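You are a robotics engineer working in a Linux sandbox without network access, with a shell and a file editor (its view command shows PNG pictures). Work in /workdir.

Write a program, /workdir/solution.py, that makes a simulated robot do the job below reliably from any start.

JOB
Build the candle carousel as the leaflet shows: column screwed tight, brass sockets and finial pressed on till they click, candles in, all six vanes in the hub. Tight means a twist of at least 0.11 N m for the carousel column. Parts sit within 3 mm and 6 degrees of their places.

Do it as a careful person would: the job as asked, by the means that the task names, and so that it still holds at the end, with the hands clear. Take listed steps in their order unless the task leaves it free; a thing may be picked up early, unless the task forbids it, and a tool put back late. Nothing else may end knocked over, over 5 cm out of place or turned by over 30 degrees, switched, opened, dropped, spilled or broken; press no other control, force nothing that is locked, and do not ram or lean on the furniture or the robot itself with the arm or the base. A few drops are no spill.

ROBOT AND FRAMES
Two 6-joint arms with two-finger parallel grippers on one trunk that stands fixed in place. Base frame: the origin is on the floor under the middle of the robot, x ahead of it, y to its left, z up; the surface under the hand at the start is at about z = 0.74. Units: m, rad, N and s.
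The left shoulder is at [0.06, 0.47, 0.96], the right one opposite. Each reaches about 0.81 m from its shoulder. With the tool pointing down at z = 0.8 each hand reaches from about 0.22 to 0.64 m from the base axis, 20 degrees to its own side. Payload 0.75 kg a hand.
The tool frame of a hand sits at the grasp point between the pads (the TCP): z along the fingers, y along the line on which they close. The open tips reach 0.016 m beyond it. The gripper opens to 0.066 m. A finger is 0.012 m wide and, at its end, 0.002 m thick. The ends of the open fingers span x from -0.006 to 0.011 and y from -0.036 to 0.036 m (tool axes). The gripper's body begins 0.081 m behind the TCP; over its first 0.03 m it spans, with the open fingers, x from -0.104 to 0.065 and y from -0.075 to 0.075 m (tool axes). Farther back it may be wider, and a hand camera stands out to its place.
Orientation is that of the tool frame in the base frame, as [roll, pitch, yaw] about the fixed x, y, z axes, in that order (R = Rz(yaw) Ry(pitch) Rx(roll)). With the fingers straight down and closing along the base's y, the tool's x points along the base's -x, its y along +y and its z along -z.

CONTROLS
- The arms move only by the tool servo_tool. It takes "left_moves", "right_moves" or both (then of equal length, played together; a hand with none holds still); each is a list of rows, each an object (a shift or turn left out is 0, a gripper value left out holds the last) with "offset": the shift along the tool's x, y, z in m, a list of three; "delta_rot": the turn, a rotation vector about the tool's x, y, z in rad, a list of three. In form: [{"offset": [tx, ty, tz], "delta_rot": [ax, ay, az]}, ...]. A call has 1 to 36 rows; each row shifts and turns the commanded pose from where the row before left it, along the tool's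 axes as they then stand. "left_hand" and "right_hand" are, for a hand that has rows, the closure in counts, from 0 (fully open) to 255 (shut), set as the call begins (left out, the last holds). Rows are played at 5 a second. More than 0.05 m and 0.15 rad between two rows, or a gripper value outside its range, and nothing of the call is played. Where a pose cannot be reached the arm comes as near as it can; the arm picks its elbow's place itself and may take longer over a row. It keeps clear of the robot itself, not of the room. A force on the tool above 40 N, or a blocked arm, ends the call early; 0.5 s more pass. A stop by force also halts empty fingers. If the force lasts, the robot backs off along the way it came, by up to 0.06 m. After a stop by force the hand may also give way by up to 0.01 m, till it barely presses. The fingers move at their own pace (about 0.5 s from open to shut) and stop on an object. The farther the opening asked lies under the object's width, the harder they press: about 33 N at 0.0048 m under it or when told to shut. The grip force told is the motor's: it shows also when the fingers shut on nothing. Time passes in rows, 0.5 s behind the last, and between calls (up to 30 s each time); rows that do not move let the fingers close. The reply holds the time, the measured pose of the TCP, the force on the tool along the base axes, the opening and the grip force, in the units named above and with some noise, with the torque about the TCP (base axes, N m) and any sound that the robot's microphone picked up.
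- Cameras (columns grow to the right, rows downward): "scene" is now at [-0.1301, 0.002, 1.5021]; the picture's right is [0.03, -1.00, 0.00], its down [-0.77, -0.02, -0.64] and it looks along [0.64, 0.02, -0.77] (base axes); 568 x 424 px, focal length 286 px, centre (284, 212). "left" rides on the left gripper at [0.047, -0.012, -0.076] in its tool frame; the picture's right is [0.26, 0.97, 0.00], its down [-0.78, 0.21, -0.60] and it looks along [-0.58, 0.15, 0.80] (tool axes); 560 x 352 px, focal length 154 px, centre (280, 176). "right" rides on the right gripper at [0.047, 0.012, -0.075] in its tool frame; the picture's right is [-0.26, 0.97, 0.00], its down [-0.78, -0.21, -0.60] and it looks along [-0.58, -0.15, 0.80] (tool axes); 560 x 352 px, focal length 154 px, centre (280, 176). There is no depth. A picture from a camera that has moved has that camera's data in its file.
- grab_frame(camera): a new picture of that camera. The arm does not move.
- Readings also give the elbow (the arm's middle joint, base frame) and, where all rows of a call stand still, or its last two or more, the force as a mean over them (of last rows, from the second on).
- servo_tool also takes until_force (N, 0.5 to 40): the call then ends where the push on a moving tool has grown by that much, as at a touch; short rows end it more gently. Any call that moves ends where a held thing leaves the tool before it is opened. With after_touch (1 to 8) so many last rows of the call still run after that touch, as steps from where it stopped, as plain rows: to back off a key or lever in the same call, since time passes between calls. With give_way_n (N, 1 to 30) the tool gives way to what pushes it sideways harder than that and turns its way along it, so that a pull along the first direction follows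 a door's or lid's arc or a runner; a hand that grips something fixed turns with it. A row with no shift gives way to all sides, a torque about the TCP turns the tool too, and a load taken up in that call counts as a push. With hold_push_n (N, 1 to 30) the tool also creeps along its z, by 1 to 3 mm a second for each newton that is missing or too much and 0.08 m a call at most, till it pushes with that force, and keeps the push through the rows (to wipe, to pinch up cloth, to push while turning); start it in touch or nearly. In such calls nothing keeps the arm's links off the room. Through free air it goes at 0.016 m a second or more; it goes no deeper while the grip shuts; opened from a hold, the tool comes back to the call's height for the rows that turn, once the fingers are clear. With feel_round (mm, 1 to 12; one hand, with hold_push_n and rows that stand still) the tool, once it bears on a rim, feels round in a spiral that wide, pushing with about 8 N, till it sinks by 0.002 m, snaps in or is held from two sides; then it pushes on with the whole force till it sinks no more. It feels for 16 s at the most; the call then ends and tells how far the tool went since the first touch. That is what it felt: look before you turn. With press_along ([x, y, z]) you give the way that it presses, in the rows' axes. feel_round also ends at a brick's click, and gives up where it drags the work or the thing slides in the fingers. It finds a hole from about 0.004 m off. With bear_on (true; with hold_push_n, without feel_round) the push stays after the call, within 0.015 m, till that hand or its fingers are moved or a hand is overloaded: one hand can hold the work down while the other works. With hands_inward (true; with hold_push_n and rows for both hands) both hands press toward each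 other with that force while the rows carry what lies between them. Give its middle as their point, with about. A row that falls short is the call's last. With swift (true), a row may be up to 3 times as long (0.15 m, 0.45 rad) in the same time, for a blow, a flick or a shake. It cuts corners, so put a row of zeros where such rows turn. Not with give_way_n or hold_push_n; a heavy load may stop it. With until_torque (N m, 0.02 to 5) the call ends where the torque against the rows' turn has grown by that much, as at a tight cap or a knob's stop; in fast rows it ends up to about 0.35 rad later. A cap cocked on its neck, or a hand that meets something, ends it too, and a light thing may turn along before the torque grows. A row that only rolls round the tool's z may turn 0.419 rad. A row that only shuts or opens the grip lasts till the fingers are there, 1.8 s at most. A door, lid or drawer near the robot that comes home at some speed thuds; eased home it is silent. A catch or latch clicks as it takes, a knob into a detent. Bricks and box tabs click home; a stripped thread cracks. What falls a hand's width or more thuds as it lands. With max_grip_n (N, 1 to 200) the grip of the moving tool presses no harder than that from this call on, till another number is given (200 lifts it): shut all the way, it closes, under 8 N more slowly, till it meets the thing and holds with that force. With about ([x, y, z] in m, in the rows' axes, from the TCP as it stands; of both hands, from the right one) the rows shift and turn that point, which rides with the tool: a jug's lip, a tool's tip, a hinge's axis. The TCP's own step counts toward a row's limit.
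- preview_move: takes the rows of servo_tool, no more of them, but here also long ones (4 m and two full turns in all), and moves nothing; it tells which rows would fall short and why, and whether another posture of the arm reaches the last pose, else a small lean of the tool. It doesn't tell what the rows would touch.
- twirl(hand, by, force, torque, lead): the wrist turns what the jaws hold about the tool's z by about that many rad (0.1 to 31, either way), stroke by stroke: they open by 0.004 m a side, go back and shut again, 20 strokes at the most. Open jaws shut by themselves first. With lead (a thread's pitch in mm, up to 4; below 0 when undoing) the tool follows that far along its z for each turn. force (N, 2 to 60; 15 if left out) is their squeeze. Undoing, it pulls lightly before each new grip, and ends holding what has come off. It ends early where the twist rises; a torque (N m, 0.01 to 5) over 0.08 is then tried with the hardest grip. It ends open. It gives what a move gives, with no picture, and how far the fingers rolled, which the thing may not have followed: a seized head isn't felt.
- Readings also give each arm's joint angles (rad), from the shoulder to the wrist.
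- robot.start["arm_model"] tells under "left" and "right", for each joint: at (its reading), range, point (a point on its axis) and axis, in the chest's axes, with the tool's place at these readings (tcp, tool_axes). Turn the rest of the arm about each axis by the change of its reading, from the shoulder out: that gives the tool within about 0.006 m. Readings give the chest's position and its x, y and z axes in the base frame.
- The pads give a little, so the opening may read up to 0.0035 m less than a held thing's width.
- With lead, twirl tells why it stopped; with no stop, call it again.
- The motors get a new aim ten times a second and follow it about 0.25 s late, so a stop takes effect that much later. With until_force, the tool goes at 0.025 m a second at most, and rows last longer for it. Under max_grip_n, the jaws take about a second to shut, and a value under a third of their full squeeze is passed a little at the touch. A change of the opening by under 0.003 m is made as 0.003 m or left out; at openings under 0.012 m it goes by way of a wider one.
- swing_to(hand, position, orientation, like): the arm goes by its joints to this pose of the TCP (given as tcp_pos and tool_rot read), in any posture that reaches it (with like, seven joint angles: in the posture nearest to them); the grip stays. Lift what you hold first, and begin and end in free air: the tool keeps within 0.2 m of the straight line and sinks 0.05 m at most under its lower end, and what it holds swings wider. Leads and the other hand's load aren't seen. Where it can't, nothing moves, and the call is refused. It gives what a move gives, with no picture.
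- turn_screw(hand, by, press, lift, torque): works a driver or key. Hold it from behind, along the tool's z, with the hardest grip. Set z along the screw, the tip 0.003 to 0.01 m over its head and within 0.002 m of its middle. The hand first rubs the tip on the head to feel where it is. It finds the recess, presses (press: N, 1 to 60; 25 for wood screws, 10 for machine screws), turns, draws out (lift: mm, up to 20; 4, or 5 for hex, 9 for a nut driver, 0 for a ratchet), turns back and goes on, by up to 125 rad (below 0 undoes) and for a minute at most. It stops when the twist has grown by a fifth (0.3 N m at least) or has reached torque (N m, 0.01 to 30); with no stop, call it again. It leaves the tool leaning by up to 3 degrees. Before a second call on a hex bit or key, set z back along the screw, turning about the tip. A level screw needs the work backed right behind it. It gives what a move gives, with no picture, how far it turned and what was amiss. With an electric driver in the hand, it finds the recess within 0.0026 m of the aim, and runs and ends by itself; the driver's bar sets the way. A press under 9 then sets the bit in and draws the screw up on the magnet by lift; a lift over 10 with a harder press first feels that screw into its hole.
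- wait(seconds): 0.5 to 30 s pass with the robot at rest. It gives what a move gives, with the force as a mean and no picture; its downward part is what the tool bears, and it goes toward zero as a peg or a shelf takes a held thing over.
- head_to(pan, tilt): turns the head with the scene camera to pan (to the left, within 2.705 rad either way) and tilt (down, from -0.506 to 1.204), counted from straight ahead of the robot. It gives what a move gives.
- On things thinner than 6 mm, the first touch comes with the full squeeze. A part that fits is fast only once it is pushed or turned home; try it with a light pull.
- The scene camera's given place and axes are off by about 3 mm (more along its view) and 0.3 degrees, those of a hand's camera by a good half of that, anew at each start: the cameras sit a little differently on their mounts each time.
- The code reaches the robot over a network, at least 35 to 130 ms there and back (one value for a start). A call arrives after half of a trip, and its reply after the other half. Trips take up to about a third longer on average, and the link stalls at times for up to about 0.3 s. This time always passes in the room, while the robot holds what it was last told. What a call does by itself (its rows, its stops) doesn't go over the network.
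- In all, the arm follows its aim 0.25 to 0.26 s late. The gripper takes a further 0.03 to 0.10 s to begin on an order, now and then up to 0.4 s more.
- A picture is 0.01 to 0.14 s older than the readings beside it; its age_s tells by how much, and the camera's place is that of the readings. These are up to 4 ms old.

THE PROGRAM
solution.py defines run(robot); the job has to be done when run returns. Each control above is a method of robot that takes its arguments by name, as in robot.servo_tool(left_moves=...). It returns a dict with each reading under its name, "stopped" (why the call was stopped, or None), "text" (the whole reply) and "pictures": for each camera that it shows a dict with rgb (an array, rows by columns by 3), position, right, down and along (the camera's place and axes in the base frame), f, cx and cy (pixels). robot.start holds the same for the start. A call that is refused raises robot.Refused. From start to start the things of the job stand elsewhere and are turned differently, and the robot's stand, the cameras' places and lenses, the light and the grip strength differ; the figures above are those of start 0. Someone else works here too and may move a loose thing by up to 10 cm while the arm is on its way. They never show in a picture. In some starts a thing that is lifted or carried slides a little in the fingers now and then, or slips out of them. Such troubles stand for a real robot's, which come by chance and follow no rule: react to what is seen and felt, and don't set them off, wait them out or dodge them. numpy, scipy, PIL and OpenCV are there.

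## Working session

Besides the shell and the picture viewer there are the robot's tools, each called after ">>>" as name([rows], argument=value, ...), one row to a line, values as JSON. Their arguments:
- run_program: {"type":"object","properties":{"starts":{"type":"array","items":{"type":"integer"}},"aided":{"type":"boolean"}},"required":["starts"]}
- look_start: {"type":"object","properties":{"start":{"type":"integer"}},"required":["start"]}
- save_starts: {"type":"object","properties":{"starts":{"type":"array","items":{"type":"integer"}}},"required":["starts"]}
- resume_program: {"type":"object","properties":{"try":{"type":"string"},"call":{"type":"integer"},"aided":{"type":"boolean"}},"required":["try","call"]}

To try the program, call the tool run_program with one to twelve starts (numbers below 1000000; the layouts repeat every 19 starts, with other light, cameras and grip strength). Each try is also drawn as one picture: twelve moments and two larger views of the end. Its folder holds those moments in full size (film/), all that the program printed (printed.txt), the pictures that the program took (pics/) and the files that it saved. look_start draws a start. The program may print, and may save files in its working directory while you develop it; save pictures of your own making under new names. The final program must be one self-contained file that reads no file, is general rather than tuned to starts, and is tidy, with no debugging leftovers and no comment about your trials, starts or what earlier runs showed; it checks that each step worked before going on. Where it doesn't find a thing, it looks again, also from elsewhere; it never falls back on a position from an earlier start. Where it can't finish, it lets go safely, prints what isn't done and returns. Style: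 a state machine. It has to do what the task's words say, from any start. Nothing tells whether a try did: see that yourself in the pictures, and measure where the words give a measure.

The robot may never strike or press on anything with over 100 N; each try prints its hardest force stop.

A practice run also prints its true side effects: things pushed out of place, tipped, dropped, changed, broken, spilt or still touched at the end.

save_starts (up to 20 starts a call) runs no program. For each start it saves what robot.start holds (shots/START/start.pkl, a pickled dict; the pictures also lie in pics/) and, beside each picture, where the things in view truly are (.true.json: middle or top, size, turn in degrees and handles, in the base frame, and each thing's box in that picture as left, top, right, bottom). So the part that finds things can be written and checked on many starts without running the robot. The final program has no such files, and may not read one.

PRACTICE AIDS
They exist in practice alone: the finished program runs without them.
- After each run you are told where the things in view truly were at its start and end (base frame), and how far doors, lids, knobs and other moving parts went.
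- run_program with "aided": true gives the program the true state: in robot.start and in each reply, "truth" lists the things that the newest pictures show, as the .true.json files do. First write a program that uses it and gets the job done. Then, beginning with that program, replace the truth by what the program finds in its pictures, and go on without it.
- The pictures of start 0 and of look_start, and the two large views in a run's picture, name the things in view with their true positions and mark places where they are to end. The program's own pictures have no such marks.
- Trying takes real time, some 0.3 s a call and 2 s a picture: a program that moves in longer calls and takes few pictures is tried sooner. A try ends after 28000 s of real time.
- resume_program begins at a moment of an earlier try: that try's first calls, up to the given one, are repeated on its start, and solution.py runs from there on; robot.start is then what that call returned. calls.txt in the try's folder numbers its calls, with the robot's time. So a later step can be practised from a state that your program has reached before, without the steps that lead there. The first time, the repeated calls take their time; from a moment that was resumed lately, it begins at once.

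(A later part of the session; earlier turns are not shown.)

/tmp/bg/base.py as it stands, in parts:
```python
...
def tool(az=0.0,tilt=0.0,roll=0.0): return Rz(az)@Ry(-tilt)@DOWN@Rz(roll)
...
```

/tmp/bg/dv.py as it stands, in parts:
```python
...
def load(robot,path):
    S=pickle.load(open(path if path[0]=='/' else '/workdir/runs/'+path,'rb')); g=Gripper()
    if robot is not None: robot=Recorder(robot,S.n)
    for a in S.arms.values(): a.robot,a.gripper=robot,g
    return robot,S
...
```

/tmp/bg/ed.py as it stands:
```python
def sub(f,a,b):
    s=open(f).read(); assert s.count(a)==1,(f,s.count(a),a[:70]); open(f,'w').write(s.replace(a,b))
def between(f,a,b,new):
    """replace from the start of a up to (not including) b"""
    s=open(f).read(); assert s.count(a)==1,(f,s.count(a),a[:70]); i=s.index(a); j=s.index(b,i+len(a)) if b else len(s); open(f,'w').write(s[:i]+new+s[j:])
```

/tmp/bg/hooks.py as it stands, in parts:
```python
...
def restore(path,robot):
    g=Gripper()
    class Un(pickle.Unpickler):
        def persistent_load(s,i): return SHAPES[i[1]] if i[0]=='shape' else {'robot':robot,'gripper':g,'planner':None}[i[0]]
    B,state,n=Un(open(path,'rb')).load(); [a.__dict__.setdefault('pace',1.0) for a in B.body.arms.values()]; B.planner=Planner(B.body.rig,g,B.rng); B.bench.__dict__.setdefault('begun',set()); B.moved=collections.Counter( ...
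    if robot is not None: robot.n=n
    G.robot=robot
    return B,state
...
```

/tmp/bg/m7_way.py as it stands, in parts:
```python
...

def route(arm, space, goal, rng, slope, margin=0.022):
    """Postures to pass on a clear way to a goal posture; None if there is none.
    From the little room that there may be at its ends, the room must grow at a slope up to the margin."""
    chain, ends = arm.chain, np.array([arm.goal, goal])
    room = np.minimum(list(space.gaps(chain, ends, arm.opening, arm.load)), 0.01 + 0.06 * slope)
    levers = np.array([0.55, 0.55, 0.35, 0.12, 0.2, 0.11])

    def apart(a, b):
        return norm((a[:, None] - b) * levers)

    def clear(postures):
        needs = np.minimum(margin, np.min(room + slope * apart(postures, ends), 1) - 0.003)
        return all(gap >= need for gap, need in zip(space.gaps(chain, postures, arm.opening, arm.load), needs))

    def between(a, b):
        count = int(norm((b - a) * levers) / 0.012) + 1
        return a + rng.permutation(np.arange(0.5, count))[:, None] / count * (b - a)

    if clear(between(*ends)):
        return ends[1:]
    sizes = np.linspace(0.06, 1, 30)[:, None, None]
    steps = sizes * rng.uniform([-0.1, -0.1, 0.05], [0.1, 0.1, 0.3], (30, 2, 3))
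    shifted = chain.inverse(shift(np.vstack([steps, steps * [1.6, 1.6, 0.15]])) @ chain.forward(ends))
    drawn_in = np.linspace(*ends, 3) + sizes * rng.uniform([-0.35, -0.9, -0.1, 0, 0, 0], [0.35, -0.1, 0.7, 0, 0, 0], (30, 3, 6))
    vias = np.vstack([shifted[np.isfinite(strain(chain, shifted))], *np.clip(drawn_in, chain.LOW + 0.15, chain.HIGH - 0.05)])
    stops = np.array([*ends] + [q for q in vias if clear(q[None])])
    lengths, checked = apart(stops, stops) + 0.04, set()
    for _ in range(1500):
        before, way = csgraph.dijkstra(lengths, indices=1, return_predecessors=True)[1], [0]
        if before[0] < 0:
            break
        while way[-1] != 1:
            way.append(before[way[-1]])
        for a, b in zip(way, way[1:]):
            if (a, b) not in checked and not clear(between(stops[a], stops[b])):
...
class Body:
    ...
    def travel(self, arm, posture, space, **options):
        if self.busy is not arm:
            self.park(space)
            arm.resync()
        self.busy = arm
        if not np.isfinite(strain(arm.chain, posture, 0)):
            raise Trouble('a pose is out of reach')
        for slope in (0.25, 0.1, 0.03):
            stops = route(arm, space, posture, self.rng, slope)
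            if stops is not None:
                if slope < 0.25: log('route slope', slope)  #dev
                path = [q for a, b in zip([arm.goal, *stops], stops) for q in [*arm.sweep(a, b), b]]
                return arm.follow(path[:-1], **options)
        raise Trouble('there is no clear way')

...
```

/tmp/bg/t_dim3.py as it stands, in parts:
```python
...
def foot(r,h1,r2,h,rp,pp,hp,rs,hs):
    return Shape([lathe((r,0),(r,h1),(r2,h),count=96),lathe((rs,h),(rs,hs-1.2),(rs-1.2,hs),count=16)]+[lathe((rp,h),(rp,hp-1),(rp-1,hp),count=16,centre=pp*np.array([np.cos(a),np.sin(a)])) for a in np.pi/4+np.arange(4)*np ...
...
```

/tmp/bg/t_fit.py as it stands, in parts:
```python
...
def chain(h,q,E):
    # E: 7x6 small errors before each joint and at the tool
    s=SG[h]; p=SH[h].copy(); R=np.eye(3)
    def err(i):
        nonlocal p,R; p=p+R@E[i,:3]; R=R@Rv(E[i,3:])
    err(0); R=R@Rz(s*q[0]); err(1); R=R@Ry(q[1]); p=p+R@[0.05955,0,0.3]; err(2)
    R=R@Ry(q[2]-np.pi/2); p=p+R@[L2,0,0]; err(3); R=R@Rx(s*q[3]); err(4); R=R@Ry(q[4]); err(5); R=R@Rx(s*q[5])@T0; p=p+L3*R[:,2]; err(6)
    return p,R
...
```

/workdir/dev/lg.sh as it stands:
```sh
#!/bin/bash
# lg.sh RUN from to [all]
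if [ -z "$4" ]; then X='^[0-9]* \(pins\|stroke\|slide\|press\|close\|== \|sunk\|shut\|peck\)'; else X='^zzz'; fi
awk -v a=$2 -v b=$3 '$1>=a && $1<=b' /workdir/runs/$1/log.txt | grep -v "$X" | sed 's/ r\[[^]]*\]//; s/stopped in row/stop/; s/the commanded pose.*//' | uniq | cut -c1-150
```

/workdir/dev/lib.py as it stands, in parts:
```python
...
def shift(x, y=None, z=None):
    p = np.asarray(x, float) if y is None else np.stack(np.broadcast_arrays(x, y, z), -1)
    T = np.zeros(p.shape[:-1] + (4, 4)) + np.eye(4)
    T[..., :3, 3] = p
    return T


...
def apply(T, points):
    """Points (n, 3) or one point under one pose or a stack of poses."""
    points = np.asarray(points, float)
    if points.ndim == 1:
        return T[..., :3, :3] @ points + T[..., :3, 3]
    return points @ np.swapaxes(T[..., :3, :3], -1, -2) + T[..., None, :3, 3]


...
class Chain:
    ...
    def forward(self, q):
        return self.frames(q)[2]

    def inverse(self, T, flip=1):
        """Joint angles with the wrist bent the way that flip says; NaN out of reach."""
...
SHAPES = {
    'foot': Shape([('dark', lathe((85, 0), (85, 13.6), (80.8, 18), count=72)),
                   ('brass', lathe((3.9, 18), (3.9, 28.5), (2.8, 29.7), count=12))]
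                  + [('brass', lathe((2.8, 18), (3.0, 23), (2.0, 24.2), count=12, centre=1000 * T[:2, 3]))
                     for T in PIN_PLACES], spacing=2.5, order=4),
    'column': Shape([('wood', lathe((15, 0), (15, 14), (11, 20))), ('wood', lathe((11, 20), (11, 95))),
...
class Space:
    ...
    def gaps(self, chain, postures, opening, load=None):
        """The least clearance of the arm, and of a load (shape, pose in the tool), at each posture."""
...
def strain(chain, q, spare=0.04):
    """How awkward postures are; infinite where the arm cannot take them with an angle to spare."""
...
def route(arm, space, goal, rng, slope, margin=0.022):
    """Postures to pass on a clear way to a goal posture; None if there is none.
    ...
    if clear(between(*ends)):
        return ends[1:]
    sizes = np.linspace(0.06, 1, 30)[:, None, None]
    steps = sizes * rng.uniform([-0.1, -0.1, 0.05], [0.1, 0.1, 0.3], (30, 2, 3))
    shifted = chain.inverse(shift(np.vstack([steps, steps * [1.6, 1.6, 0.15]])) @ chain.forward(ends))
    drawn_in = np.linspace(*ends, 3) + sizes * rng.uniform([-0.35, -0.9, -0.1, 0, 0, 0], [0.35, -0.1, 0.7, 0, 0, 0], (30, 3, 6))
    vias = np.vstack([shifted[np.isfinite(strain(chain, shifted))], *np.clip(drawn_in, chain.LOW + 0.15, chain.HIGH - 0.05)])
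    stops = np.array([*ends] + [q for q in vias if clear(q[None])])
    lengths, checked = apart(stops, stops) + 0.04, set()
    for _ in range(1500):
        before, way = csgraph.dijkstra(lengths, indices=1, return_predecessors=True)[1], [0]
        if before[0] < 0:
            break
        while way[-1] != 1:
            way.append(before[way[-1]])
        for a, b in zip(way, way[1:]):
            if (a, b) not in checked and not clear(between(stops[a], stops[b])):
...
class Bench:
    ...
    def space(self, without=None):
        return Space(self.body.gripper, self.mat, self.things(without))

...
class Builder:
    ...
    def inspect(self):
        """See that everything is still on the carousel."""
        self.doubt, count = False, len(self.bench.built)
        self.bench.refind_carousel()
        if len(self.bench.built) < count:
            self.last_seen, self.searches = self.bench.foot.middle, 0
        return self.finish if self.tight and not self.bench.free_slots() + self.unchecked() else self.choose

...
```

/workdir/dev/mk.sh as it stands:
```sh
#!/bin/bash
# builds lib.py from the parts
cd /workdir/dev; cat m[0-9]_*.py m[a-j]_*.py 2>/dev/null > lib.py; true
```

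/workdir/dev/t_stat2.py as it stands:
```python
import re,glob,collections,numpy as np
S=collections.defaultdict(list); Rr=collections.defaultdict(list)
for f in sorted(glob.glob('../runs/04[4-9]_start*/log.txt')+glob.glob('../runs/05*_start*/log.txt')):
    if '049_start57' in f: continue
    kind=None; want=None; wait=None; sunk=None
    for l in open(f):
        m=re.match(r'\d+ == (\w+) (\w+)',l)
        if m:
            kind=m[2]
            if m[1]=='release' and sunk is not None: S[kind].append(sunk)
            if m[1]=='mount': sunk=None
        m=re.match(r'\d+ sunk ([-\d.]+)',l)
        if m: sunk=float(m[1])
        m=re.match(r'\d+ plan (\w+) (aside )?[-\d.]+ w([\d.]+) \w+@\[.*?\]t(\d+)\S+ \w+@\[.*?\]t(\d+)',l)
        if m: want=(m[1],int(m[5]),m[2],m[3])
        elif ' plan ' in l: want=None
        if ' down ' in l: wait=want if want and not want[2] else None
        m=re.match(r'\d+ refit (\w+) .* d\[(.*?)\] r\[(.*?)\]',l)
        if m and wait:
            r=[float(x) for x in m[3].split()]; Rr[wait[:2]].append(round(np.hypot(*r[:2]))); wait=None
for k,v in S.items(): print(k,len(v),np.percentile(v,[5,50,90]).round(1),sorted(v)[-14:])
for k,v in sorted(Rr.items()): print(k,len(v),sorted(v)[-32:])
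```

```bash
cd /workdir/dev; cat t_rest.py; cat t_sim.py; cat t_slot.py; nproc; cat sol.sh ed.py
```

```text
"""t_rest.py kinds n seed: plan every way of lying, offline"""
from hooks import *
import glob
class R: n=0; Refused=KeyError
G.pics=False; G.f=open('/dev/null','w')
kinds=sys.argv[1].split(','); N=int(sys.argv[2]); rng=np.random.default_rng(int(sys.argv[3]))
runs=sorted(glob.glob('/workdir/runs/04[45]_start*'))
for i in range(N):
    run=runs[rng.integers(len(runs))]; B,_=restore(sorted(glob.glob(run+'/s/*inspect.pkl'))[-1],R); be=B.bench; G.robot=R
    kind=kinds[i%len(kinds)]; sh=SHAPES[kind]; order=list(SLOTS)
    same=[s for s in be.parts if s.kind==kind]; slot=same[rng.integers(len(same))]
    be.built=[s for s in be.parts if s is be.foot or order.index(s.kind)<=order.index(kind) and s is not slot]; be.loose=[]
    sp=be.space(); tree=cKDTree(sp.points[sp.points[:,2]>be.mat.T[2,3]+.003][:,:2])
    tilts=np.round(np.degrees(np.arccos(-sh.rests[:,2]))); ok=[t for t in np.unique(tilts) if not (t==180 and kind in('finial','candle','column') or kind=='vane' and t==90)]
    tilt=float(sys.argv[4]) if len(sys.argv)>4 else ok[rng.integers(len(ok))]; down=sh.rests[rng.choice(np.flatnonzero(tilts==tilt))]
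    while True:
        T=be.mat.T@shift(rng.uniform(-.19,.2),rng.uniform(-.45,.45),0)@turn(2,rng.uniform(0,6.3))@laid(down[None])[0]
        P=apply(T,sh.skin); T=shift(0,0,-heights(be.mat.T,P).min())@T; L=apply(inv(be.mat.T),P); on=np.all(abs(L[:,:2])<MAT_HALF,1)
        if tree.query(P[:,:2])[0].min()>.01 and on.all()==on.any() and apply(inv(be.mat.T),apply(T,sh.middle))[0]>-.19: break
    p=Thing(kind,T); be.loose=[p]; B.searches=9; B.part=None; B.doubt=False; B.tight=True; B.attempts.clear(); B.seated={s:True for s in be.built}
    head=f"{run[-11:]} {kind} t{tilt:.0f} @{mm(apply(inv(be.mat.T),p.middle)[:2]).round()} dfoot {1000*norm((p.middle-be.foot.middle)[:2]):.0f}"; o=[]; t0=time.time()
    for n in range(10):
        try: st=B.choose()
        except Trouble as e:
            o.append('NOWAY')
            if o[-3:]==['NOWAY']*3: break
            continue
        leg=B.leg
        if leg.rough:
            sp_=B.planner.spot(p,B.slot.T,B.arm,leg,B.room_to_be()); p.place=p.place if sp_ is None else sp_; o.append('~'+'!'*(sp_ is None))
        elif leg.final: o.append(f'IN{leg.cost:.1f}'); break
        else: p.place=leg.target; o.append(f'{leg.hand[0]}{leg.cost:.1f}>t{deg(angle_between(p.T[:3,2],EZ)):.0f}')
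    print('ok  ' if o[-1][:2]=='IN' else 'FAIL',head,*o,f'{time.time()-t0:.0f}s',flush=True)
"""t_sim.py first step count: offline planning on synthetic layouts with noise, drops and co-worker moves"""
from hooks import *
class R: n=0; Refused=KeyError
G.pics=False; G.f=open('/dev/null','w')
LAY=pickle.load(open('data/layouts.pkl','rb'))
if not os.path.exists('data/pool.pkl'):
    pool=collections.defaultdict(list)
    for k,c in LAY.items():
        be=restore(c,R)[0].bench
        for t in be.loose: pool[t.kind].append(inv(be.mat.T)@t.T)
    pickle.dump(pool,open('data/pool.pkl','wb'))
POOL=pickle.load(open('data/pool.pkl','rb'))
racked=lambda kind,L: any(norm(L[:3,3]-T[:3,3])<.006 for T in RACK_PLACES.get(kind,[]))
def lay(be,p,down,xy,yaw,gap=.01):
    sh=p.shape; T=turn(2,yaw)@laid(down[None])[0]; T=be.mat.T@shift(*(xy-apply(T,sh.middle)[:2]),0)@T
    P=apply(T,sh.skin); T=shift(0,0,-heights(be.mat.T,P).min())@T; L=apply(inv(be.mat.T),P)
    pts=be.space(p).points; tree=cKDTree(pts[(pts[:,2]>be.mat.T[2,3]+.003)&(pts[:,2]<be.mat.T[2,3]+.06)|(abs(pts[:,2]-be.mat.T[2,3]+.005)<.004)&(heights(be.mat.T,pts)>.001)][:,:2])
    if tree.query(P[:,:2])[0].min()>gap and -.195<xy[0]<.215 and -.445<xy[1]<.49 and min(norm(apply(T,sh.middle)[:2]-[.06,s*.47]) for s in(-1,1))<.71:
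        p.place=T; return True
def sim(seed):
    rng=np.random.default_rng(seed); B,_=restore(LAY[seed%19],R); G.robot=R; be=B.bench; M=inv(be.mat.T); o=[]; t0=time.time()
    B.planner.draw=seed*1000
    if seed>=1000:
        free=[p for p in be.loose if not racked(p.kind,M@p.T)]; be.loose=[p for p in be.loose if p not in free]
        for p in sorted(free,key=lambda p:-p.shape.radius):
            pool=[L for L in POOL[p.kind] if not racked(p.kind,L)]
            while True:
                L=pool[rng.integers(len(pool))]; down=p.shape.rests[np.argmin(p.shape.rests@L[2,:3])]
                if lay(be,p,down,apply(L,p.shape.middle)[:2]+rng.uniform(-.02,.02,2),rng.uniform(0,6.3)): break
            be.loose.append(p)
    def tumble(p,xy,spread):
        tilts=np.round(np.degrees(np.arccos(-p.shape.rests[:,2]))); ok=[t for t in np.unique(tilts) if not (t in(0,180) and p.kind in('finial','candle','column') or p.kind=='vane' and t==90)]
        for k in range(300):
            down=p.shape.rests[rng.choice(np.flatnonzero(tilts==ok[rng.integers(len(ok))]))]
            if lay(be,p,down,xy+rng.normal(0,spread*(1+k/50),2),rng.uniform(0,6.3),.002): return
    st=B.choose; shove=rng.integers(50); ok=False; B.searches=9
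    for n in range(400):
        B.attempts[st.__name__]+=1
        if B.attempts[st.__name__]>30 or time.time()-t0>400: break
        p,leg=B.part,B.leg
        if st==B.screw: B.tight=True; st=B.progress()
        elif st==B.inspect: ok=True; break
        elif st==B.approach:
            shove-=1
            if shove==0 and p is not be.foot and not racked(p.kind,M@p.T):
                down=p.shape.rests[np.argmin(p.shape.rests@p.T[2,:3])]; xy=apply(M,p.middle)[:2]
                for k in range(50):
                    a=rng.uniform(0,6.3)
                    if lay(be,p,down,xy+rng.uniform(.04,.1)*np.array([np.cos(a),np.sin(a)]),rng.uniform(0,6.3)): break
                o.append(f'[shoved {p.kind[:2]}]'); st=B.choose; continue
            o.append(f"{p.kind[:2]}{'~' if leg.rough else ''}{'^' if B.ghost else '' if leg.final or leg.rough else '>'}")
            target=leg.target
            if leg.rough:
                target=B.planner.spot(p,B.slot.T,B.arm,leg,B.room_to_be())
                if target is None: target=p.T; o[-1]+='!'
            if rng.random()<.03 and p is not be.foot:
                f=rng.choice([0,rng.random(),1]); tumble(p,apply(M,(1-f)*p.middle+f*apply(target,p.shape.middle))[:2],.03)
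                be.loose.remove(p); be.loose.append(Thing(p.kind,p.T)); o.append(f'[drop t{deg(angle_between(p.T[:3,2],EZ)):.0f}]'); st=B.choose
            elif leg.final and p is not be.foot:
                be.loose.remove(p); be.built.append(B.slot); B.seated[B.slot]=True; st=B.progress()
                if p.kind=='hub': B.slot.place=alike(B.slot.place,inv(B.slot.host.T)@target,0)@turn(2,rng.normal(0,.03))
            else:
                p.place=turned(shift(*rng.normal(0,.0015,2),0)@target,[0,0,rng.normal(0,.02)],apply(target,p.shape.middle)); B.moved[p]+=1
                if p is not be.foot: be.loose.remove(p); be.loose.insert(0,p)
                B.sited|=p is be.foot; st=B.progress() if p is be.foot or B.ghost and not leg.rough else B.choose
        else:
            if st==B.choose_site and B.model: o.append('RESITE')
            try: st=st()
            except Trouble as e:
                o.append('NOWAY'); st=B.choose
                if o[-4:]==['NOWAY']*4: break
    p=B.part; end='' if ok else f" END {p.kind} @{mm(apply(M,p.middle)[:2]).round()} t{deg(angle_between(p.T[:3,2],EZ)):.0f} dfoot {1000*norm((p.middle-be.foot.middle)[:2]):.0f}"
    if not ok: dump(B,'choose',f'/tmp/fail_{seed}.pkl')
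    print('ok  ' if ok else 'FAIL',seed,f'{time.time()-t0:.0f}s',len(o),' '.join(o if not ok or len(o)>38 else [x for x in o if x[0] in'[RN' or '!' in x]),end,flush=True)
if __name__=='__main__':
    G.echo=len(sys.argv)==2
    for seed in ([int(sys.argv[1])] if G.echo else range(int(sys.argv[1]),10**6,int(sys.argv[2]))[:int(sys.argv[3])]): sim(seed)
from t_sim import *
B,_=restore('/workdir/runs/050_start81/s/0570_choose.pkl',R); be=B.bench; P=B.planner; g=P.grips['socket']; M=inv(be.mat.T)
slot=be.free_slots()[0]; sp=be.space(); ch=P.chains[1]; cl=np.flatnonzero(np.isfinite(g.mounting))[0]
for a in range(0,360,5):
    tool=slot.T@turn(2,np.radians(a))@g.poses[cl,0]; q=ch.inverse(tool); c=apply(inv(tool),be.foot.middle)
    gs=[min(sp.gaps(ch,ch.inverse(tool@shift(0,0,np.linspace(0,-.04,4))),o)) for o in (.0337,.027,.0197)]
    if gs[2]>-.003: print(a,mm(c[:2]).round(),'q6',q[5].round(2),'strain',strain(ch,q).round(1),mm(np.array(gs)))
2
#!/bin/bash
# sol.sh [checkpoint|-] [max troubles] [stop expr]: installs a dev solution with a frozen copy of the library
cd /workdir/dev; ./mk.sh; python3 -c "import lib" || exit 1
P=None; [ -n "$1" ] && [ "$1" != "-" ] && P="'$1'"
cat > /workdir/solution.py <<EOT
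import sys; sys.path.insert(0,'/workdir/dev')
from hooks import *
count=[0]; G.skip=[$SKIP]
def stop(B,name):
    count[0]+=name in('recover','seek')
    return count[0]>${2:-3} or (${3:-False})
def run(robot): start(robot,$P,stop)
EOT
def sub(f,a,b):
    s=open(f).read(); assert s.count(a)==1,(f,s.count(a),a[:70]); open(f,'w').write(s.replace(a,b))
def between(f,a,b,new):
    """replace from the start of a up to (not including) b"""
    s=open(f).read(); assert s.count(a)==1,(f,s.count(a),a[:70]); i=s.index(a); j=s.index(b,i+len(a)) if b else len(s); open(f,'w').write(s[:i]+new+s[j:])
```

```bash
cd /workdir/dev; grep -n "def laid" -A8 m*_*.py; grep -n "rests\|resting" m3_shape.py m8_find.py; sed -n 1,110p m1_kin.py
```

```text
m1_kin.py:101:def laid(down):
m1_kin.py-102-    """The turn about the origin that makes a direction (or each of several) point down."""
m1_kin.py-103-    return turn(1, np.arccos(np.clip(-down[..., 2], -1, 1))) @ turn(2, -np.arctan2(down[..., 1], down[..., 0]))
m1_kin.py-104-
m1_kin.py-105-
m1_kin.py-106-def levelled(T, height):
m1_kin.py-107-    return shift(T[0, 3], T[1, 3], height) @ turn(2, np.arctan2(T[1, 0], T[0, 0]))
m1_kin.py-108-
m1_kin.py-109-
m3_shape.py:114:    def rests(self):
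m8_find.py:328:            down = shape.rests[np.argmin(shape.rests @ T[2, :3])]
"""Builds the candle carousel: column, sockets, candles, hub, vanes, finial."""
import collections
import contextlib
import copy
import functools
import itertools

import cv2
import numpy as np
from scipy import ndimage
from scipy.sparse import csgraph
from scipy.spatial import ConvexHull, cKDTree
from scipy.spatial.transform import Rotation

# ---------------------------------------------------------------- geometry

EX, EY, EZ = np.eye(3)
HANDS = ('left', 'right')


def unit(v):
    v = np.asarray(v, float)
    return v / np.maximum(np.linalg.norm(v, axis=-1, keepdims=True), 1e-12)


def norm(v):
    return np.linalg.norm(v, axis=-1)


def wrap(angle, period=2 * np.pi):
    return (angle + period / 2) % period - period / 2


def turn(axis, angle):
    """Homogeneous turn about coordinate axis 0, 1 or 2; the angle may be an array."""
    angle = np.asarray(angle, float)
    T = np.zeros(angle.shape + (4, 4))
    i, j = (axis + 1) % 3, (axis + 2) % 3
    T[..., axis, axis] = T[..., 3, 3] = 1
    T[..., i, i] = T[..., j, j] = np.cos(angle)
    T[..., j, i] = np.sin(angle)
    T[..., i, j] = -np.sin(angle)
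    return T


def shift(x, y=None, z=None):
    p = np.asarray(x, float) if y is None else np.stack(np.broadcast_arrays(x, y, z), -1)
    T = np.zeros(p.shape[:-1] + (4, 4)) + np.eye(4)
    T[..., :3, 3] = p
    return T


def pose(position, rotvec=(0, 0, 0)):
    T = shift(position)
    T[..., :3, :3] = Rotation.from_rotvec(rotvec).as_matrix()
    return T


def rotvec(T):
    return Rotation.from_matrix(T[..., :3, :3]).as_rotvec()


def inv(T):
    out = np.zeros_like(T)
    out[..., :3, :3] = np.swapaxes(T[..., :3, :3], -1, -2)
    out[..., :3, 3] = -np.einsum('...ij,...j->...i', out[..., :3, :3], T[..., :3, 3])
    out[..., 3, 3] = 1
    return out


def apply(T, points):
    """Points (n, 3) or one point under one pose or a stack of poses."""
    points = np.asarray(points, float)
    if points.ndim == 1:
        return T[..., :3, :3] @ points + T[..., :3, 3]
    return points @ np.swapaxes(T[..., :3, :3], -1, -2) + T[..., None, :3, 3]


def turned(T, vector, centre=None):
    """T turned by a base-frame rotation vector about a point (its own origin by default)."""
    centre = T[:3, 3] if centre is None else np.asarray(centre)
    return pose(centre, vector) @ shift(-centre) @ T


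def arc(a, b):
    """The least rotation vector that takes direction a to direction b."""
    axis = np.cross(a, b)
    if norm(axis) < 1e-9 and np.dot(a, b) < 0:
        axis = np.cross(a, EX if abs(a[0]) < 0.9 else EY) * 1e-9
    return unit(axis) * np.arctan2(norm(axis), np.dot(a, b))


def angle_between(a, b):
    return np.arccos(np.clip(np.sum(unit(a) * unit(b), -1), -1, 1))


def blend(A, B, s):
    return pose(A[:3, 3] + s * (B[:3, 3] - A[:3, 3]), s * rotvec(B @ inv(A))) @ shift(-A[:3, 3]) @ A


def laid(down):
    """The turn about the origin that makes a direction (or each of several) point down."""
    return turn(1, np.arccos(np.clip(-down[..., 2], -1, 1))) @ turn(2, -np.arctan2(down[..., 1], down[..., 0]))


def levelled(T, height):
    return shift(T[0, 3], T[1, 3], height) @ turn(2, np.arctan2(T[1, 0], T[0, 0]))


def spin_toward(T, reference):
```

```bash
cd /workdir/dev; sed -n 108,128p m3_shape.py; sed -n 312,333p m8_find.py; cat > /tmp/t_v.py <<'E'
import sys; sys.path.insert(0,'/workdir/dev')
from hooks import *
sh=SHAPES['vane']
for d in sh.rests: print(d.round(2), round(np.degrees(np.arccos(-d[2]))))
print(sh.middle)
E
python3 /tmp/t_v.py; python3 t_stat2.py 2>&1 | tail -40
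```

```text
        keep = np.concatenate([np.random.default_rng(0).choice(group, int(count * share / shares.sum()))
                               for group, share in zip(groups, shares)])
        return (np.vstack([(self.points - 0.7 * self.margin * out)[keep], outside[keep]]), np.tile(names[keep], 2),
                np.repeat([1, -1], len(keep)) / len(keep))

    def rests(self):
        """The directions (shape's frame) that can point down while it lies still on a level top."""
        planes, centre = planes_of(self.corners), np.argwhere(self.field.table <= 0).mean(0) * self.field.step + self.field.low
        feet = centre - planes[:, :3] * (planes @ np.r_[centre, 1])[:, None]
        return planes[(feet @ planes[:, :3].T + planes[:, 3]).max(1) < 1e-6, :3]

    def field(self):
        return Field(self.pieces, max(0.001, self.radius / 50), 0.03)

    def outline(self, eye):
        """Edge samples seen from the eye (shape's frame): indices, outward ways, outer or not."""
        sight = eye - self.points
        front1, front2 = np.sum(self.n1 * sight, 1) > 0, np.sum(self.n2 * sight, 1) > 0
        index = np.flatnonzero((front1 != front2) | (self.crease & front1))
        def judge(poses):
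            poses = self.grounded(shape, poses, 0.016)
            return poses, likely(poses)

        shape, widths = SHAPES[kind], (3, 2.5, 2, 1.5, 1.2)
        centre, reach = apply(poses[0], shape.middle), 1.25 * shape.radius + 0.01
        poses = distinct(shape, poses[norm(apply(poses, shape.middle) - centre) < shape.radius], 0.15)[:100]
        views = best_views(self.views, apply(poses[0], shape.probes[0]), 9)
        near = [(other, T) for other, T in self.known if other.depth_outside(apply(inv(T), centre)) < reach + 0.03]
        silhouettes = Silhouettes(self.palette, views, shape, centre, near, reach)
        spread = np.repeat([0.003, 0.08 + 0.003 / shape.radius], 3)
        upright = shift(centre - shape.middle) @ turn(2, np.arange(6) * 0.17)
        upright = climb(upright, judge, shape.middle, spread * [1, 1, 1, 0, 0, 1], self.rng, (6, 3, 2), 24)[0]
        poses = distinct(shape, climb(poses, judge, shape.middle, spread, self.rng, counts, 130), 0.06)[:4]
        fits = [refine(shape, T, views, near, reach=widths) for T in poses]
        for T in [max(fits, key=lambda fit: fit.score).T, upright]:
            down = shape.rests[np.argmin(shape.rests @ T[2, :3])]
            T = self.grounded(shape, turned(T, arc(T[:3, :3] @ down, -EZ), apply(T, shape.middle))[None], 0.016)[0]
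            fits.append(refine(shape, T, views, near, reach=widths, spread=(0.01, 0.01, 0.01, 0.01, 0.01, 0.2)))
        for fit, cover in zip(fits, likely(np.array([fit.T for fit in fits]))):
            fit.kind, fit.worth = kind, fit.score + cover
        return max(fits, key=lambda fit: fit.worth + 0.02 * (fit in fits[len(poses):]))
[-1. -0.  0.] 90
[-0.11  0.99 -0.07] 86
[ 0.  -0.6 -0.8] 37
[ 0.   -0.22  0.98] 167
[ 0.    0.9  -0.44] 64
[ 0.17  0.47 -0.87] 30
[ 1. -0.  0.] 90
[0.0496 0.     0.0015]
column 35 [4.2 5.1 5.7] [5.2, 5.3, 5.3, 5.3, 5.3, 5.4, 5.4, 5.4, 5.5, 5.6, 5.8, 6.0, 6.2, 6.2]
candle 136 [-0.6  1.2  2.5] [2.5, 2.5, 2.7, 2.7, 2.9, 2.9, 2.9, 3.4, 3.9, 4.1, 4.1, 4.2, 4.2, 4.6]
hub 34 [-0.6  0.2  1.9] [0.2, 0.2, 0.2, 0.3, 0.4, 0.5, 0.8, 0.9, 1.2, 1.9, 1.9, 3.7, 4.4, 4.8]
vane 206 [-1.3 -0.3  1.2] [2.6, 2.9, 3.2, 3.3, 3.3, 3.8, 3.9, 3.9, 4.2, 4.3, 4.6, 4.7, 4.8, 7.0]
finial 31 [3.  3.8 4.6] [3.9, 4.0, 4.0, 4.0, 4.0, 4.0, 4.1, 4.1, 4.2, 4.5, 4.6, 4.7, 6.0, 6.0]
('candle', 0) 40 [0, 0, 0, 0, 0, 0, 0, 0, 0, 0, 0, 0, 0, 0, 0, 0, 0, 0, 0, 0, 0, 0, 0, 1, 1, 1, 1, 1, 1, 1, 1, 1]
('column', 91) 13 [0, 0, 0, 0, 0, 0, 0, 0, 0, 0, 0, 0, 0]
('finial', 0) 33 [0, 0, 0, 0, 0, 0, 0, 0, 0, 0, 0, 0, 0, 0, 0, 0, 0, 0, 0, 0, 0, 0, 0, 0, 0, 2, 3, 3, 3, 3, 3, 4]
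('finial', 90) 6 [0, 0, 0, 0, 0, 0]
('hub', 0) 5 [0, 0, 0, 0, 0]
('socket', 0) 65 [0, 0, 0, 0, 0, 0, 0, 0, 0, 0, 0, 0, 0, 0, 0, 0, 0, 0, 0, 0, 0, 0, 1, 1, 1, 1, 1, 1, 1, 1, 1, 1]
('socket', 57) 10 [0, 1, 1, 1, 4, 6, 7, 12, 12, 134]
('vane', 30) 140 [5, 5, 5, 5, 5, 5, 5, 5, 5, 5, 5, 5, 5, 5, 5, 5, 5, 5, 6, 6, 6, 6, 6, 6, 6, 6, 6, 7, 26, 28, 29, 31]
('vane', 49) 58 [18, 18, 19, 19, 19, 19, 19, 19, 19, 19, 19, 19, 19, 19, 20, 20, 20, 20, 20, 20, 20, 20, 20, 20, 20, 20, 20, 20, 20, 20, 159, 163]
('vane', 105) 3 [19, 19, 19]
```

```bash
cd /workdir/dev; ./lg.sh 050_start78 1360 1430 all | cut -c1-220; ls /workdir/runs/050_start78/s | tail -8; python3 t_slot.py
```

```text
1363 sunk -0.3 [-4.51 -4.01 2.65]
1363 == release vane 3224s
1366 == check vane 3232s
1370 built hub 0.62 64 d[-0.4 -0.5 0.2] TRUE d[-7.6 2.  0.7] tilt 0/0 yaw -50/-49
1370 check vane 0.6 172 d[-0.  0.1 0.9] TRUE d[-7.8 2.4 0.8] tilt 2/3 yaw -110/-109
1370 == choose vane 3235s
1370 plan finial 7.5 w15.2 R45@[-97 -379]t90(1.2) R45@[-106 -13]t0(1.0) R0@[-106 -13]t0(1.9) R0(0.5)
1370 == approach finial 3238s
1376 refit finial [(1.48), (1.47)] d[-0.8 0.7 -0.1]
1376 plan finial 6.8 w15.2 R45@[-98 -378]t90(0.5) R45@[-106 -13]t0(1.0) R0@[-106 -13]t0(1.9) R0(0.4)
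1376 == grasp finial 3251s
1381 close 0.64 0.57 d[-0.  0.  0.1]
1384 shut [-0.9 -0.3 0.5] width 15.0 15.2
1384 == lift finial 3263s
1385 lift [2.2 0.5 39.9] [5.02 1.37 -3.86]
1386 held 0.62 46 d[0.1 0. -0.3] w 15.0 
1386 == set_down finial 3266s
1386 TROUBLE there is no clear way 
1386 == recover finial 3291s
1390 == set_down finial 3315s
1390 TROUBLE there is no clear way 
1390 == recover finial 3345s
1394 == set_down finial 3370s
1394 route slope 0.03
1396 held 0.84 47 d[0.  0. -0.3] w 15.0 
1402 down [-0.3 -1.1 0.3]
1405 == choose finial 3441s
1405 == inspect finial 3441s
1417 mat 0.52 616 d[0.5 -0.2 0. ]
1417 built foot 0.48 1053 d[-0.3 0.4 0.2] TRUE d[-7.3 1.6 1.1] tilt 0/0 yaw -112/68
1417 built hub 0.56 243 d[0.5 -0.3 -0. ] TRUE d[-7.8 1.9 1. ] tilt 0/0 yaw -50/-50
1417 align vane 0.71 421 0.2
1417 audit finial False 0.16 334 d[-1.4 -1.3 -0.2] 
1417 audit vane True 0.72 421 d[-0.2 -0.3 1.7] TRUE d[-7.1 1.9 1. ] tilt 2/3 yaw -110/-110
1417 audit vane True 0.65 555 d[-0.7 0.3 1.6] TRUE d[-7.8 2.3 1. ] tilt 2/3 yaw -170/-170
1417 audit vane True 0.65 416 d[-0.5 0.5 1.8] TRUE d[-7.4 2.3 1. ] tilt 2/3 yaw 130/130
1417 audit vane True 0.64 493 d[-0.  0.3 0.9] TRUE d[-7.4 2.9 1. ] tilt 2/3 yaw 70/70
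1417 audit vane True 0.57 462 d[0.1 0.1 1.1] TRUE d[-7.8 2.5 1. ] tilt 2/3 yaw 10/10
1417 audit vane True 0.67 391 d[0.6 -0.3 1.4] TRUE d[-7.2 2.6 1. ] tilt 2/3 yaw -50/-50
1417 audit candle True 0.81 69 d[0.3 0.6 0.1] TRUE d[-7.9 2.8 1.2] tilt 0/0
1417 audit candle True 0.69 56 d[0.2 -0.3 0.3] TRUE d[-7.9 2.1 1.2] tilt 0/0
1417 audit candle True 0.68 89 d[-0.3 0.1 0.4] TRUE d[-7.7 2.  1.2] tilt 0/0
1417 audit candle True 0.74 104 d[-0.7 0.2 0.3] TRUE d[-8.7 2.8 1.2] tilt 0/0
1417 == choose finial 3472s
1417 plan finial 2.3 w15.2 R0@[-107 -14]t0(1.9) R0(0.4)
1417 == approach finial 3472s
1423 refit finial [(1.44), (1.48)] d[1.6 0. 0.6]
1423 plan finial 6.4 w15.2 L16@[-105 -14]t4(0.5) L15@[-106 -13]t0(0.4) R0@[-106 -13]t0(1.9) R0(0.4)
1423 == approach finial 3489s
1405_choose.pkl
1405_inspect.pkl
1417_choose.pkl
1451_choose.pkl
1500_choose.pkl
1533_mount.pkl
1573_choose.pkl
1573_inspect.pkl
0 [ 47. -44.] q6 -2.97 strain inf [8.4 8.4 8.4]
5 [ 50. -40.] q6 -3.06 strain inf [11. 11. 11.]
10 [ 54. -36.] q6 3.14 strain inf [12.6 12.6 12.6]
15 [ 57. -31.] q6 3.05 strain inf [9.5 9.5 9.5]
20 [ 59. -26.] q6 2.96 strain inf [3.6 3.6 3.6]
25 [ 61. -21.] q6 2.87 strain 0.2 [0.4 0.4 0.4]
85 [50. 40.] q6 1.82 strain 0.1 [-2.4 -2.4 -2.4]
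90 [47. 44.] q6 1.73 strain 0.1 [0.6 0.6 0.6]
95 [43. 48.] q6 1.65 strain 0.1 [3.6 3.6 3.6]
100 [39. 51.] q6 1.56 strain 0.0 [0.3 0.3 0.3]
180 [-41.  44.] q6 0.17 strain 0.0 [-2.4 -2.4 -2.4]
185 [-44.  40.] q6 0.08 strain 0.0 [-0.7 -0.7 -0.7]
190 [-48.  36.] q6 -0.0 strain 0.0 [-3. -3. -3.]
265 [-44. -40.] q6 -1.31 strain 0.0 [0.5 0.5 0.5]
270 [-41. -44.] q6 -1.39 strain 0.0 [-2.4 -2.4 -2. ]
350 [ 39. -51.] q6 -2.79 strain 0.2 [0.3 0.3 0.3]
355 [ 43. -48.] q6 -2.88 strain 0.2 [5.5 5.5 5.5]
```

```bash
cd /workdir/runs; for d in 04[4589]_start* 050_start*; do awk '/== screw/{s=1} s&&/built foot/{print FILENAME, $0; exit}' $d/log.txt | cut -c1-110; grep -m1 " site " $d/log.txt | cut -c1-100; done | paste - - | sed 's/.log.txt//; s/TRUE.*site/site/' | awk '{print}' | cut -c1-170
```

```text
044_start22 320 built foot 0.69 430 d[3.2 -1.3 0.5] r[-0.1 -0. -22.8] site [-55. -180.  0.] [(0.743), (0.498)]
044_start32 357 built foot 0.57 442 d[0.1 0.3 0.1] r[-0.  0.1 2.1] site [-85. -30.  0.] [(0.504), (0.68)]
044_start35 337 built foot 0.69 468 d[1.4 2. 0.5] r[-0. -0. 22.1] site [-85. -180.  0.] [(0.678), (0.447)]
044_start40 356 built foot 0.67 448 d[2.8 0.5 0.9] r[0.  0. -8.2] site [-35. -170.  0.] [(0.697), (0.497)]
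044_start43 353 built foot 0.71 424 d[0.2 0.4 0.2] r[-0.  0. -36.9] site [-85. -190.  0.] [(0.718), (0.467)]
044_start48 297 built foot 0.69 442 d[1.5 2.4 0.3] r[-0.  0. 15.5] site [-85. -190.  0.] [(0.659), (0.465)]
045_start36 358 built foot 0.73 468 d[0.8 2.7 0.1] r[-0.  -0. -37.7] site [ 5. -190.  -0.] [(0.788), (0.48)]
045_start37 337 built foot 0.6 407 d[3. -0.9 0.6] r[-0.  0.1 -10.6] site [-45. 20.  0.] [(0.501), (0.665)]
045_start38 388 built foot 0.74 444 d[2.1 0. -0.2] r[0.  0. 32.7] site [-85. 20.  0.] [(0.482), (0.713)]
045_start39 343 built foot 0.75 469 d[2.1 6.1 0.8] r[0.1 0. 24.8] site [-85. -170.  -0.] [(0.731), (0.407)]
045_start42 273 built foot 0.69 457 d[1.1 -0.5 -0.2] r[-0. -0. 29.4] site [-75. 10.  0.] [(0.499), (0.774)]
045_start44 275 built foot 0.72 454 d[0.6 1.7 0.1] r[-0.  -0. -34.2] site [-85. -100.  0.] [(0.725), (0.416)]
045_start45 337 built foot 0.72 470 d[2.4 2.8 -0.1] r[-0.1 -0. -0.6] site [-85. -170.  0.] [(0.707), (0.49)]
048_start50 410 built foot 0.63 432 d[-0.1 2.3 -0.1] r[0.  0.1 -39.6] site [-45. -190.  0.] [(0.74), (0.498)]
048_start54 350 built foot 0.76 450 d[1.3 3.1 1.5] r[-0. -0. 33.8] site [-85. -180.  0.] [(0.679), (0.447)]
048_start55 342 built foot 0.58 442 d[1.7 -0.7 -0.1] r[-0.1 -0. -36.9] site [ 5. -190.  0.] [(0.788), (0.48)]
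048_start58 342 built foot 0.64 450 d[1.4 1. -1.4] r[0.  0. 20.3] site [-85. -170.  0.] [(0.731), (0.407)]
048_start61 310 built foot 0.73 475 d[2.5 0.8 0.2] r[0.  -0. -36.9] site [-75. 10.  0.] [(0.499), (0.775)]
048_start64 364 built foot 0.64 463 d[2.3 2.5 0.1] r[-0.1 -0. 22.3] site [-85. -170.  0.] [(0.707), (0.491)]
048_start69 383 built foot 0.71 465 d[0.7 2.3 0.9] r[-0.  0.1 37.2] site [-45. -190.  0.] [(0.741), (0.498)]
049_start57 4806 built foot 0.68 454 d[0.3 -0.8 0.1] r[0.  0.1 -37.7] site [-85. 20.  0.] [(0.483), (0.712)]
049_start58 308 built foot 0.61 431 d[-0.4 6.9 -0.5] r[0.  0. -33.7] site [-85. -170.  0.] [(0.731), (0.407)]
049_start60 274 built foot 0.72 463 d[1.8 0.1 0.2] r[-0.  -0.1 -26.6] site [-55. -180.  -0.] [(0.743), (0.498)]
049_start65 343 built foot 0.68 452 d[2.3 -1.3 -0.5] r[-0.1 0. 38.9] site [-75. 10.  0.] [(0.485), (0.721)]
049_start66 254 built foot 0.65 437 d[1.3 0.6 0. ] r[0. -0. 10.] site [15. -100.  0.] [(0.76), (0.502)]
049_start68 313 built foot 0.54 461 d[0.7 0.3 0.5] r[-0.1 0. 38.8] site [ 5. -190.  0.] [(0.779), (0.471)]
049_start71 330 built foot 0.72 404 d[0.7 0.5 0. ] r[-0.  0.1 -33.3] site [-35. -190.  0.] [(0.681), (0.501)]
049_start72 320 built foot 0.7 454 d[2.2 -0.9 0.2] r[-0.  0. -36.8] site [-15. -20.  0.] [(0.485), (0.731)]
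050_start57 475 built foot 0.73 437 d[-0.1 -0.4 -0.5] r[-0.  0. -37.5] site [-85. 20.  0.] [(0.483), (0.712)]
050_start73 411 built foot 0.77 417 d[1.7 -1.8 1. ] r[-0. -0.1 18.9] site [-85. -180.  0.] [(0.679), (0.446)]
050_start74 329 built foot 0.67 457 d[1.6 1.1 -0.7] r[-0.1 -0. -30.4] site [ 5. -190.  0.] [(0.788), (0.481)]
050_start75 302 built foot 0.73 452 d[1.5 -0.6 -0.1] r[-0.  0.  2.7] site [-45. 20.  0.] [(0.501), (0.666)]
050_start78 347 built foot 0.73 488 d[2.2 3.8 0.6] r[-0. 0. 24.] site [-35. -170.  0.] [(0.697), (0.496)]
050_start80 329 built foot 0.61 438 d[0.4 -2.4 0.3] r[-0. -0. -3.7] site [-75. 10. -0.] [(0.499), (0.775)]
050_start81 375 built foot 0.7 420 d[0.9 -0.2 0.1] r[0.  -0. -13.6] site [-85. -190.  0.] [(0.718), (0.466)]
050_start83 380 built foot 0.61 416 d[3.3 1.3 0.4] r[-0.1 0. 15.6] site [-85. -170.  0.] [(0.707), (0.49)]
```

```bash
cd /workdir/dev; ls /workdir/runs/050_start78/s | tail -14; cat > t_route.py <<'E'
from t_sim import *
import glob
B,_=restore(sorted(glob.glob('/workdir/runs/050_start78/s/1386*.pkl'))[0],R); be=B.bench; arm=B.arm; sp=be.space(); M=inv(be.mat.T)
target=B.leg.target; tool=shift(0,0,.04)@target@inv(arm.load[1]); goal=arm.chain.inverse(tool)
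print('z',(M@tool)[:3,2].round(2),'y',(M@tool)[:3,1].round(2),mm(apply(M,tool[:3,3])),'foot',mm(apply(M,be.foot.middle)))
print(arm.goal.round(2),goal.round(2),mm(np.array(list(sp.gaps(arm.chain,np.array([arm.goal,goal]),arm.opening,arm.load)))))
for slope in (.25,.1,.03):
  for s in range(4):
    t=time.time(); r=route(arm,sp,goal,np.random.default_rng(s),slope); print(slope,None if r is None else len(r),round(time.time()-t,1))
E
python3 t_route.py
```

```text
1281_choose.pkl
1313_choose.pkl
1339_mount.pkl
1370_choose.pkl
1386_recover.pkl
1390_recover.pkl
1405_choose.pkl
1405_inspect.pkl
1417_choose.pkl
1451_choose.pkl
1500_choose.pkl
1533_mount.pkl
1573_choose.pkl
1573_inspect.pkl
z [ 0.7   0.12 -0.7 ] y [-0.17  0.98 -0.  ] [-111.9  -14.2   60.6] foot [ -32.7 -166.7   15.1]
[0.2  0.72 1.6  0.33 1.56 0.34] [ 1.28  0.79  1.42 -1.04  0.83  1.81] [30.  16.6]
0.25 None 6.9
0.25 None 6.4
0.25 None 6.7
0.25 None 6.8
0.1 None 6.2
0.1 None 6.4
0.1 None 6.0
0.1 None 6.8
0.03 None 6.3
0.03 None 6.7
0.03 None 6.2
0.03 3 5.2
```

```bash
cd /workdir/dev; cat >> t_route.py <<'E'
E
cat > /tmp/t_r2.py <<'E'
exec(open('/workdir/dev/t_route.py').read().split('for slope')[0])
ch=arm.chain
for name,q0 in (('start',arm.goal),('goal',goal)):
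    T=ch.forward(q0)
    for d in ([0,0,1],[-.3,0,1],[0,-.3,1],[.3,0,1],[0,.3,1]):
        o=[]
        for h in np.arange(0.02,.32,.04):
            q=ch.inverse(shift(h*np.array(d))@T); s=strain(ch,q)
            o.append(f"{1000*next(sp.gaps(ch,q[None],arm.opening,arm.load)):.0f}"+('' if np.isfinite(s) else '!') if np.isfinite(q).all() else 'x')
        print(name,d,*o)
for s in np.linspace(0,1,11):
    q=arm.goal+s*(goal-arm.goal); print(s.round(1),mm(apply(M,ch.forward(q)[:3,3])),mm(next(sp.gaps(ch,q[None],arm.opening,arm.load))))
E
python3 - <<'E'
import sys; sys.path.insert(0,'/workdir/dev')
exec(open('/tmp/t_r2.py').read())
E
```

```text
z [ 0.7   0.12 -0.7 ] y [-0.17  0.98 -0.  ] [-111.9  -14.2   60.6] foot [ -32.7 -166.7   15.1]
[0.2  0.72 1.6  0.33 1.56 0.34] [ 1.28  0.79  1.42 -1.04  0.83  1.81] [30.  16.6]
start [0, 0, 1] 30 27 30 30 30 30! 30! 30!
start [-0.3, 0, 1] 30 27 30 30 30 30 30! 30!
start [0, -0.3, 1] 30 30 30 30 30 30! 30! 30!
start [0.3, 0, 1] 30 30 30 30 30! 30! 30! x
start [0, 0.3, 1] 26 10 9 28 30 30! 30! 30!
goal [0, 0, 1] 5 0 20 30 30 30 30 30
goal [-0.3, 0, 1] 9 13 30 30 30 30 30 30
goal [0, -0.3, 1] 3 -6 -2 0 30 30 30 30
goal [0.3, 0, 1] 3 -9 4 16 30 30 30 30!
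goal [0, 0.3, 1] 9 8 30 30 30 30 x x
0.0 [ -78.3 -383.1   53.3] 30.0
0.1 [ -75.  -371.7   38.1] 16.6
0.2 [ -67.4 -357.    26.6] -2.5
0.3 [ -57.  -336.9   19.1] -44.3
0.4 [ -45.9 -309.8   15.6] -34.0
0.5 [ -36.8 -274.8   15.9] -46.2
0.6 [ -32.4 -232.1   19.8] -39.6
0.7 [ -35.6 -182.6   26.8] -42.7
0.8 [ -48.8 -128.    36.3] -40.8
0.9 [-73.8 -70.9  47.9] -20.5
1.0 [-111.9  -14.2   60.6] 16.6
```

```bash
cd /workdir/dev; grep -c "route slope" ../runs/04[4589]_start*/log.txt ../runs/050*/log.txt | grep -v ":0"; cat > /tmp/e1.py <<'E'
import sys; sys.path.insert(0,'/workdir/dev')
from ed import *
f='m7_way.py'
sub(f,"def route(arm, space, goal, rng, slope, margin=0.022):\n    \"\"\"Postures to pass on a clear way to a goal posture; None if there is none.\n",
 "def route(arm, space, goal, rng, slope, rounds, margin=0.022):\n    \"\"\"Postures to pass on a clear way to a goal posture, out of some rounds of random ones; None if there is none.\n")
between(f,"    sizes = np.linspace(0.06, 1, 30)","    lengths, checked",
"""    stops, sizes = ends, np.linspace(0.06, 1, 30)[:, None, None]
    for _ in range(rounds):
        pairs = np.resize(rng.permutation(stops), (30, 2, 6))
        steps = sizes * rng.uniform([-0.1, -0.1, 0.05], [0.1, 0.1, 0.3], (30, 2, 3))
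        shifted = chain.inverse(shift([steps, steps * [1.6, 1.6, 0.15]]) @ chain.forward(pairs))
        drawn_in = np.linspace(pairs[:, 0], pairs[:, 1], 3, axis=1) \\
            + sizes * rng.uniform([-0.35, -0.9, -0.1, 0, 0, 0], [0.35, -0.1, 0.7, 0, 0, 0], (30, 3, 6))
        vias = np.vstack([shifted[np.isfinite(strain(chain, shifted))], *np.clip(drawn_in, chain.LOW + 0.15, chain.HIGH - 0.05)])
        stops = np.array([*stops] + [q for q in vias if clear(q[None])])
""")
sub(f,"for slope in (0.25, 0.1, 0.03):\n            stops = route(arm, space, posture, self.rng, slope)","for slope, rounds in ((0.25, 1), (0.1, 3), (0.03, 6)):\n            stops = route(arm, space, posture, self.rng, slope, rounds)")
E
python3 /tmp/e1.py; ./mk.sh; sed -i 's/for slope in (.25,.1,.03):/for slope,n in ((.25,1),(.25,3),(.1,3),(.03,6)):/; s/default_rng(s),slope)/default_rng(s),slope,n)/' t_route.py; python3 t_route.py
```

```text
../runs/044_start22/log.txt:4
../runs/044_start32/log.txt:2
../runs/044_start35/log.txt:1
../runs/044_start40/log.txt:2
../runs/044_start48/log.txt:2
../runs/045_start45/log.txt:1
../runs/048_start54/log.txt:1
../runs/048_start61/log.txt:1
../runs/048_start64/log.txt:2
../runs/049_start71/log.txt:2
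../runs/050_start57/log.txt:2
../runs/050_start73/log.txt:1
../runs/050_start78/log.txt:4
../runs/050_start80/log.txt:1
../runs/050_start83/log.txt:1
z [ 0.7   0.12 -0.7 ] y [-0.17  0.98 -0.  ] [-111.9  -14.2   60.6] foot [ -32.7 -166.7   15.1]
[0.2  0.72 1.6  0.33 1.56 0.34] [ 1.28  0.79  1.42 -1.04  0.83  1.81] [30.  16.6]
0.25 None 5.7
0.25 None 7.1
0.25 None 6.7
0.25 None 6.6
0.25 None 16.3
0.25 None 18.8
0.25 None 18.7
0.25 None 18.3
0.1 None 15.9
0.1 3 13.9
0.1 None 18.5
0.1 None 18.9
0.03 None 35.6
0.03 None 37.7
0.03 None 37.2
0.03 None 41.1
```

```bash
cd /workdir/dev; cat > /tmp/t_r3.py <<'E'
import sys; sys.path.insert(0,'/workdir/dev')
exec(open('/workdir/dev/t_route.py').read().split('for slope')[0])
import inspect
src=inspect.getsource(route).replace("    lengths, checked =","    return stops,clear,between,apart\n    lengths, checked =")
exec(src,lib.__dict__)
stops,clear,between,apart=lib.route(arm,sp,goal,np.random.default_rng(0),.1,1)
print(len(stops)); D=apart(stops,stops); P=apply(M,arm.chain.forward(stops)[:,:3,3])
for e in (0,1):
    ok=[k for k in range(2,len(stops)) if clear(between(stops[e],stops[k]))]
    print(e,len(ok),[tuple(mm(P[k]).astype(int)) for k in ok][:60].__repr__().replace('np.int64',''))
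E
python3 /tmp/t_r3.py
```

```text
z [ 0.7   0.12 -0.7 ] y [-0.17  0.98 -0.  ] [-111.9  -14.2   60.6] foot [ -32.7 -166.7   15.1]
[0.2  0.72 1.6  0.33 1.56 0.34] [ 1.28  0.79  1.42 -1.04  0.83  1.81] [30.  16.6]
99
0 54 [((-74), (-379), (59)), ((-84), (-384), (76)), ((-85), (-393), (77)), ((-64), (-387), (65)), ((-61), (-383), (82)), ((-51), (-410), (129)), ((-48), (-399), (118)), ((-60), (-374), (75)), ((-104), (-419), (112)), ((-71), (-404), (132)), ((-30), (-435), (201)), ((-94), (-434), (183)), ((-117), (-438), (221)), ((-62), (-414), (137)), ((-71), (-377), (54)), ((-88), (-384), (56)), ((-90), (-399), (57)), ((-56), (-389), (55)), ((-50), (-383), (57)), ((-81), (-364), (59)), ((-59), (-365), (64)), ((-35), (-427), (64)), ((-30), (-409), (63)), ((-49), (-368), (56)), ((-120), (-441), (62)), ((-68), (-417), (65)), ((-101), (-374), (69)), ((-1), (-467), (75)), ((-104), (-465), (72)), ((24), (-322), (66)), ((-75), (-418), (85)), ((-140), (-472), (78)), ((27), (-366), (76)), ((-53), (-433), (66)), ((-111), (-514), (85)), ((-79), (-386), (58)), ((-88), (-376), (74)), ((-68), (-383), (73)), ((-97), (-388), (57)), ((-87), (-381), (98)), ((-85), (-381), (104)), ((-120), (-403), (68)), ((-144), (-379), (73)), ((-135), (-388), (56)), ((-128), (-380), (78)), ((-89), (-426), (140)), ((-59), (-421), (127)), ((-76), (-387), (201)), ((-119), (-417), (72)), ((-75), (-442), (125)), ((-157), (-406), (79)), ((-106), (-463), (103)), ((-133), (-406), (68)), ((-145), (-384), (71))]
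1 13 [((-116), (-9), (73)), ((-116), (16), (81)), ((-121), (24), (91)), ((-120), (-7), (62)), ((-105), (7), (64)), ((-104), (15), (68)), ((-109), (6), (65)), ((-118), (34), (63)), ((-127), (46), (65)), ((-112), (56), (73)), ((-122), (-11), (64)), ((-121), (-10), (69)), ((-289), (69), (197))]
```

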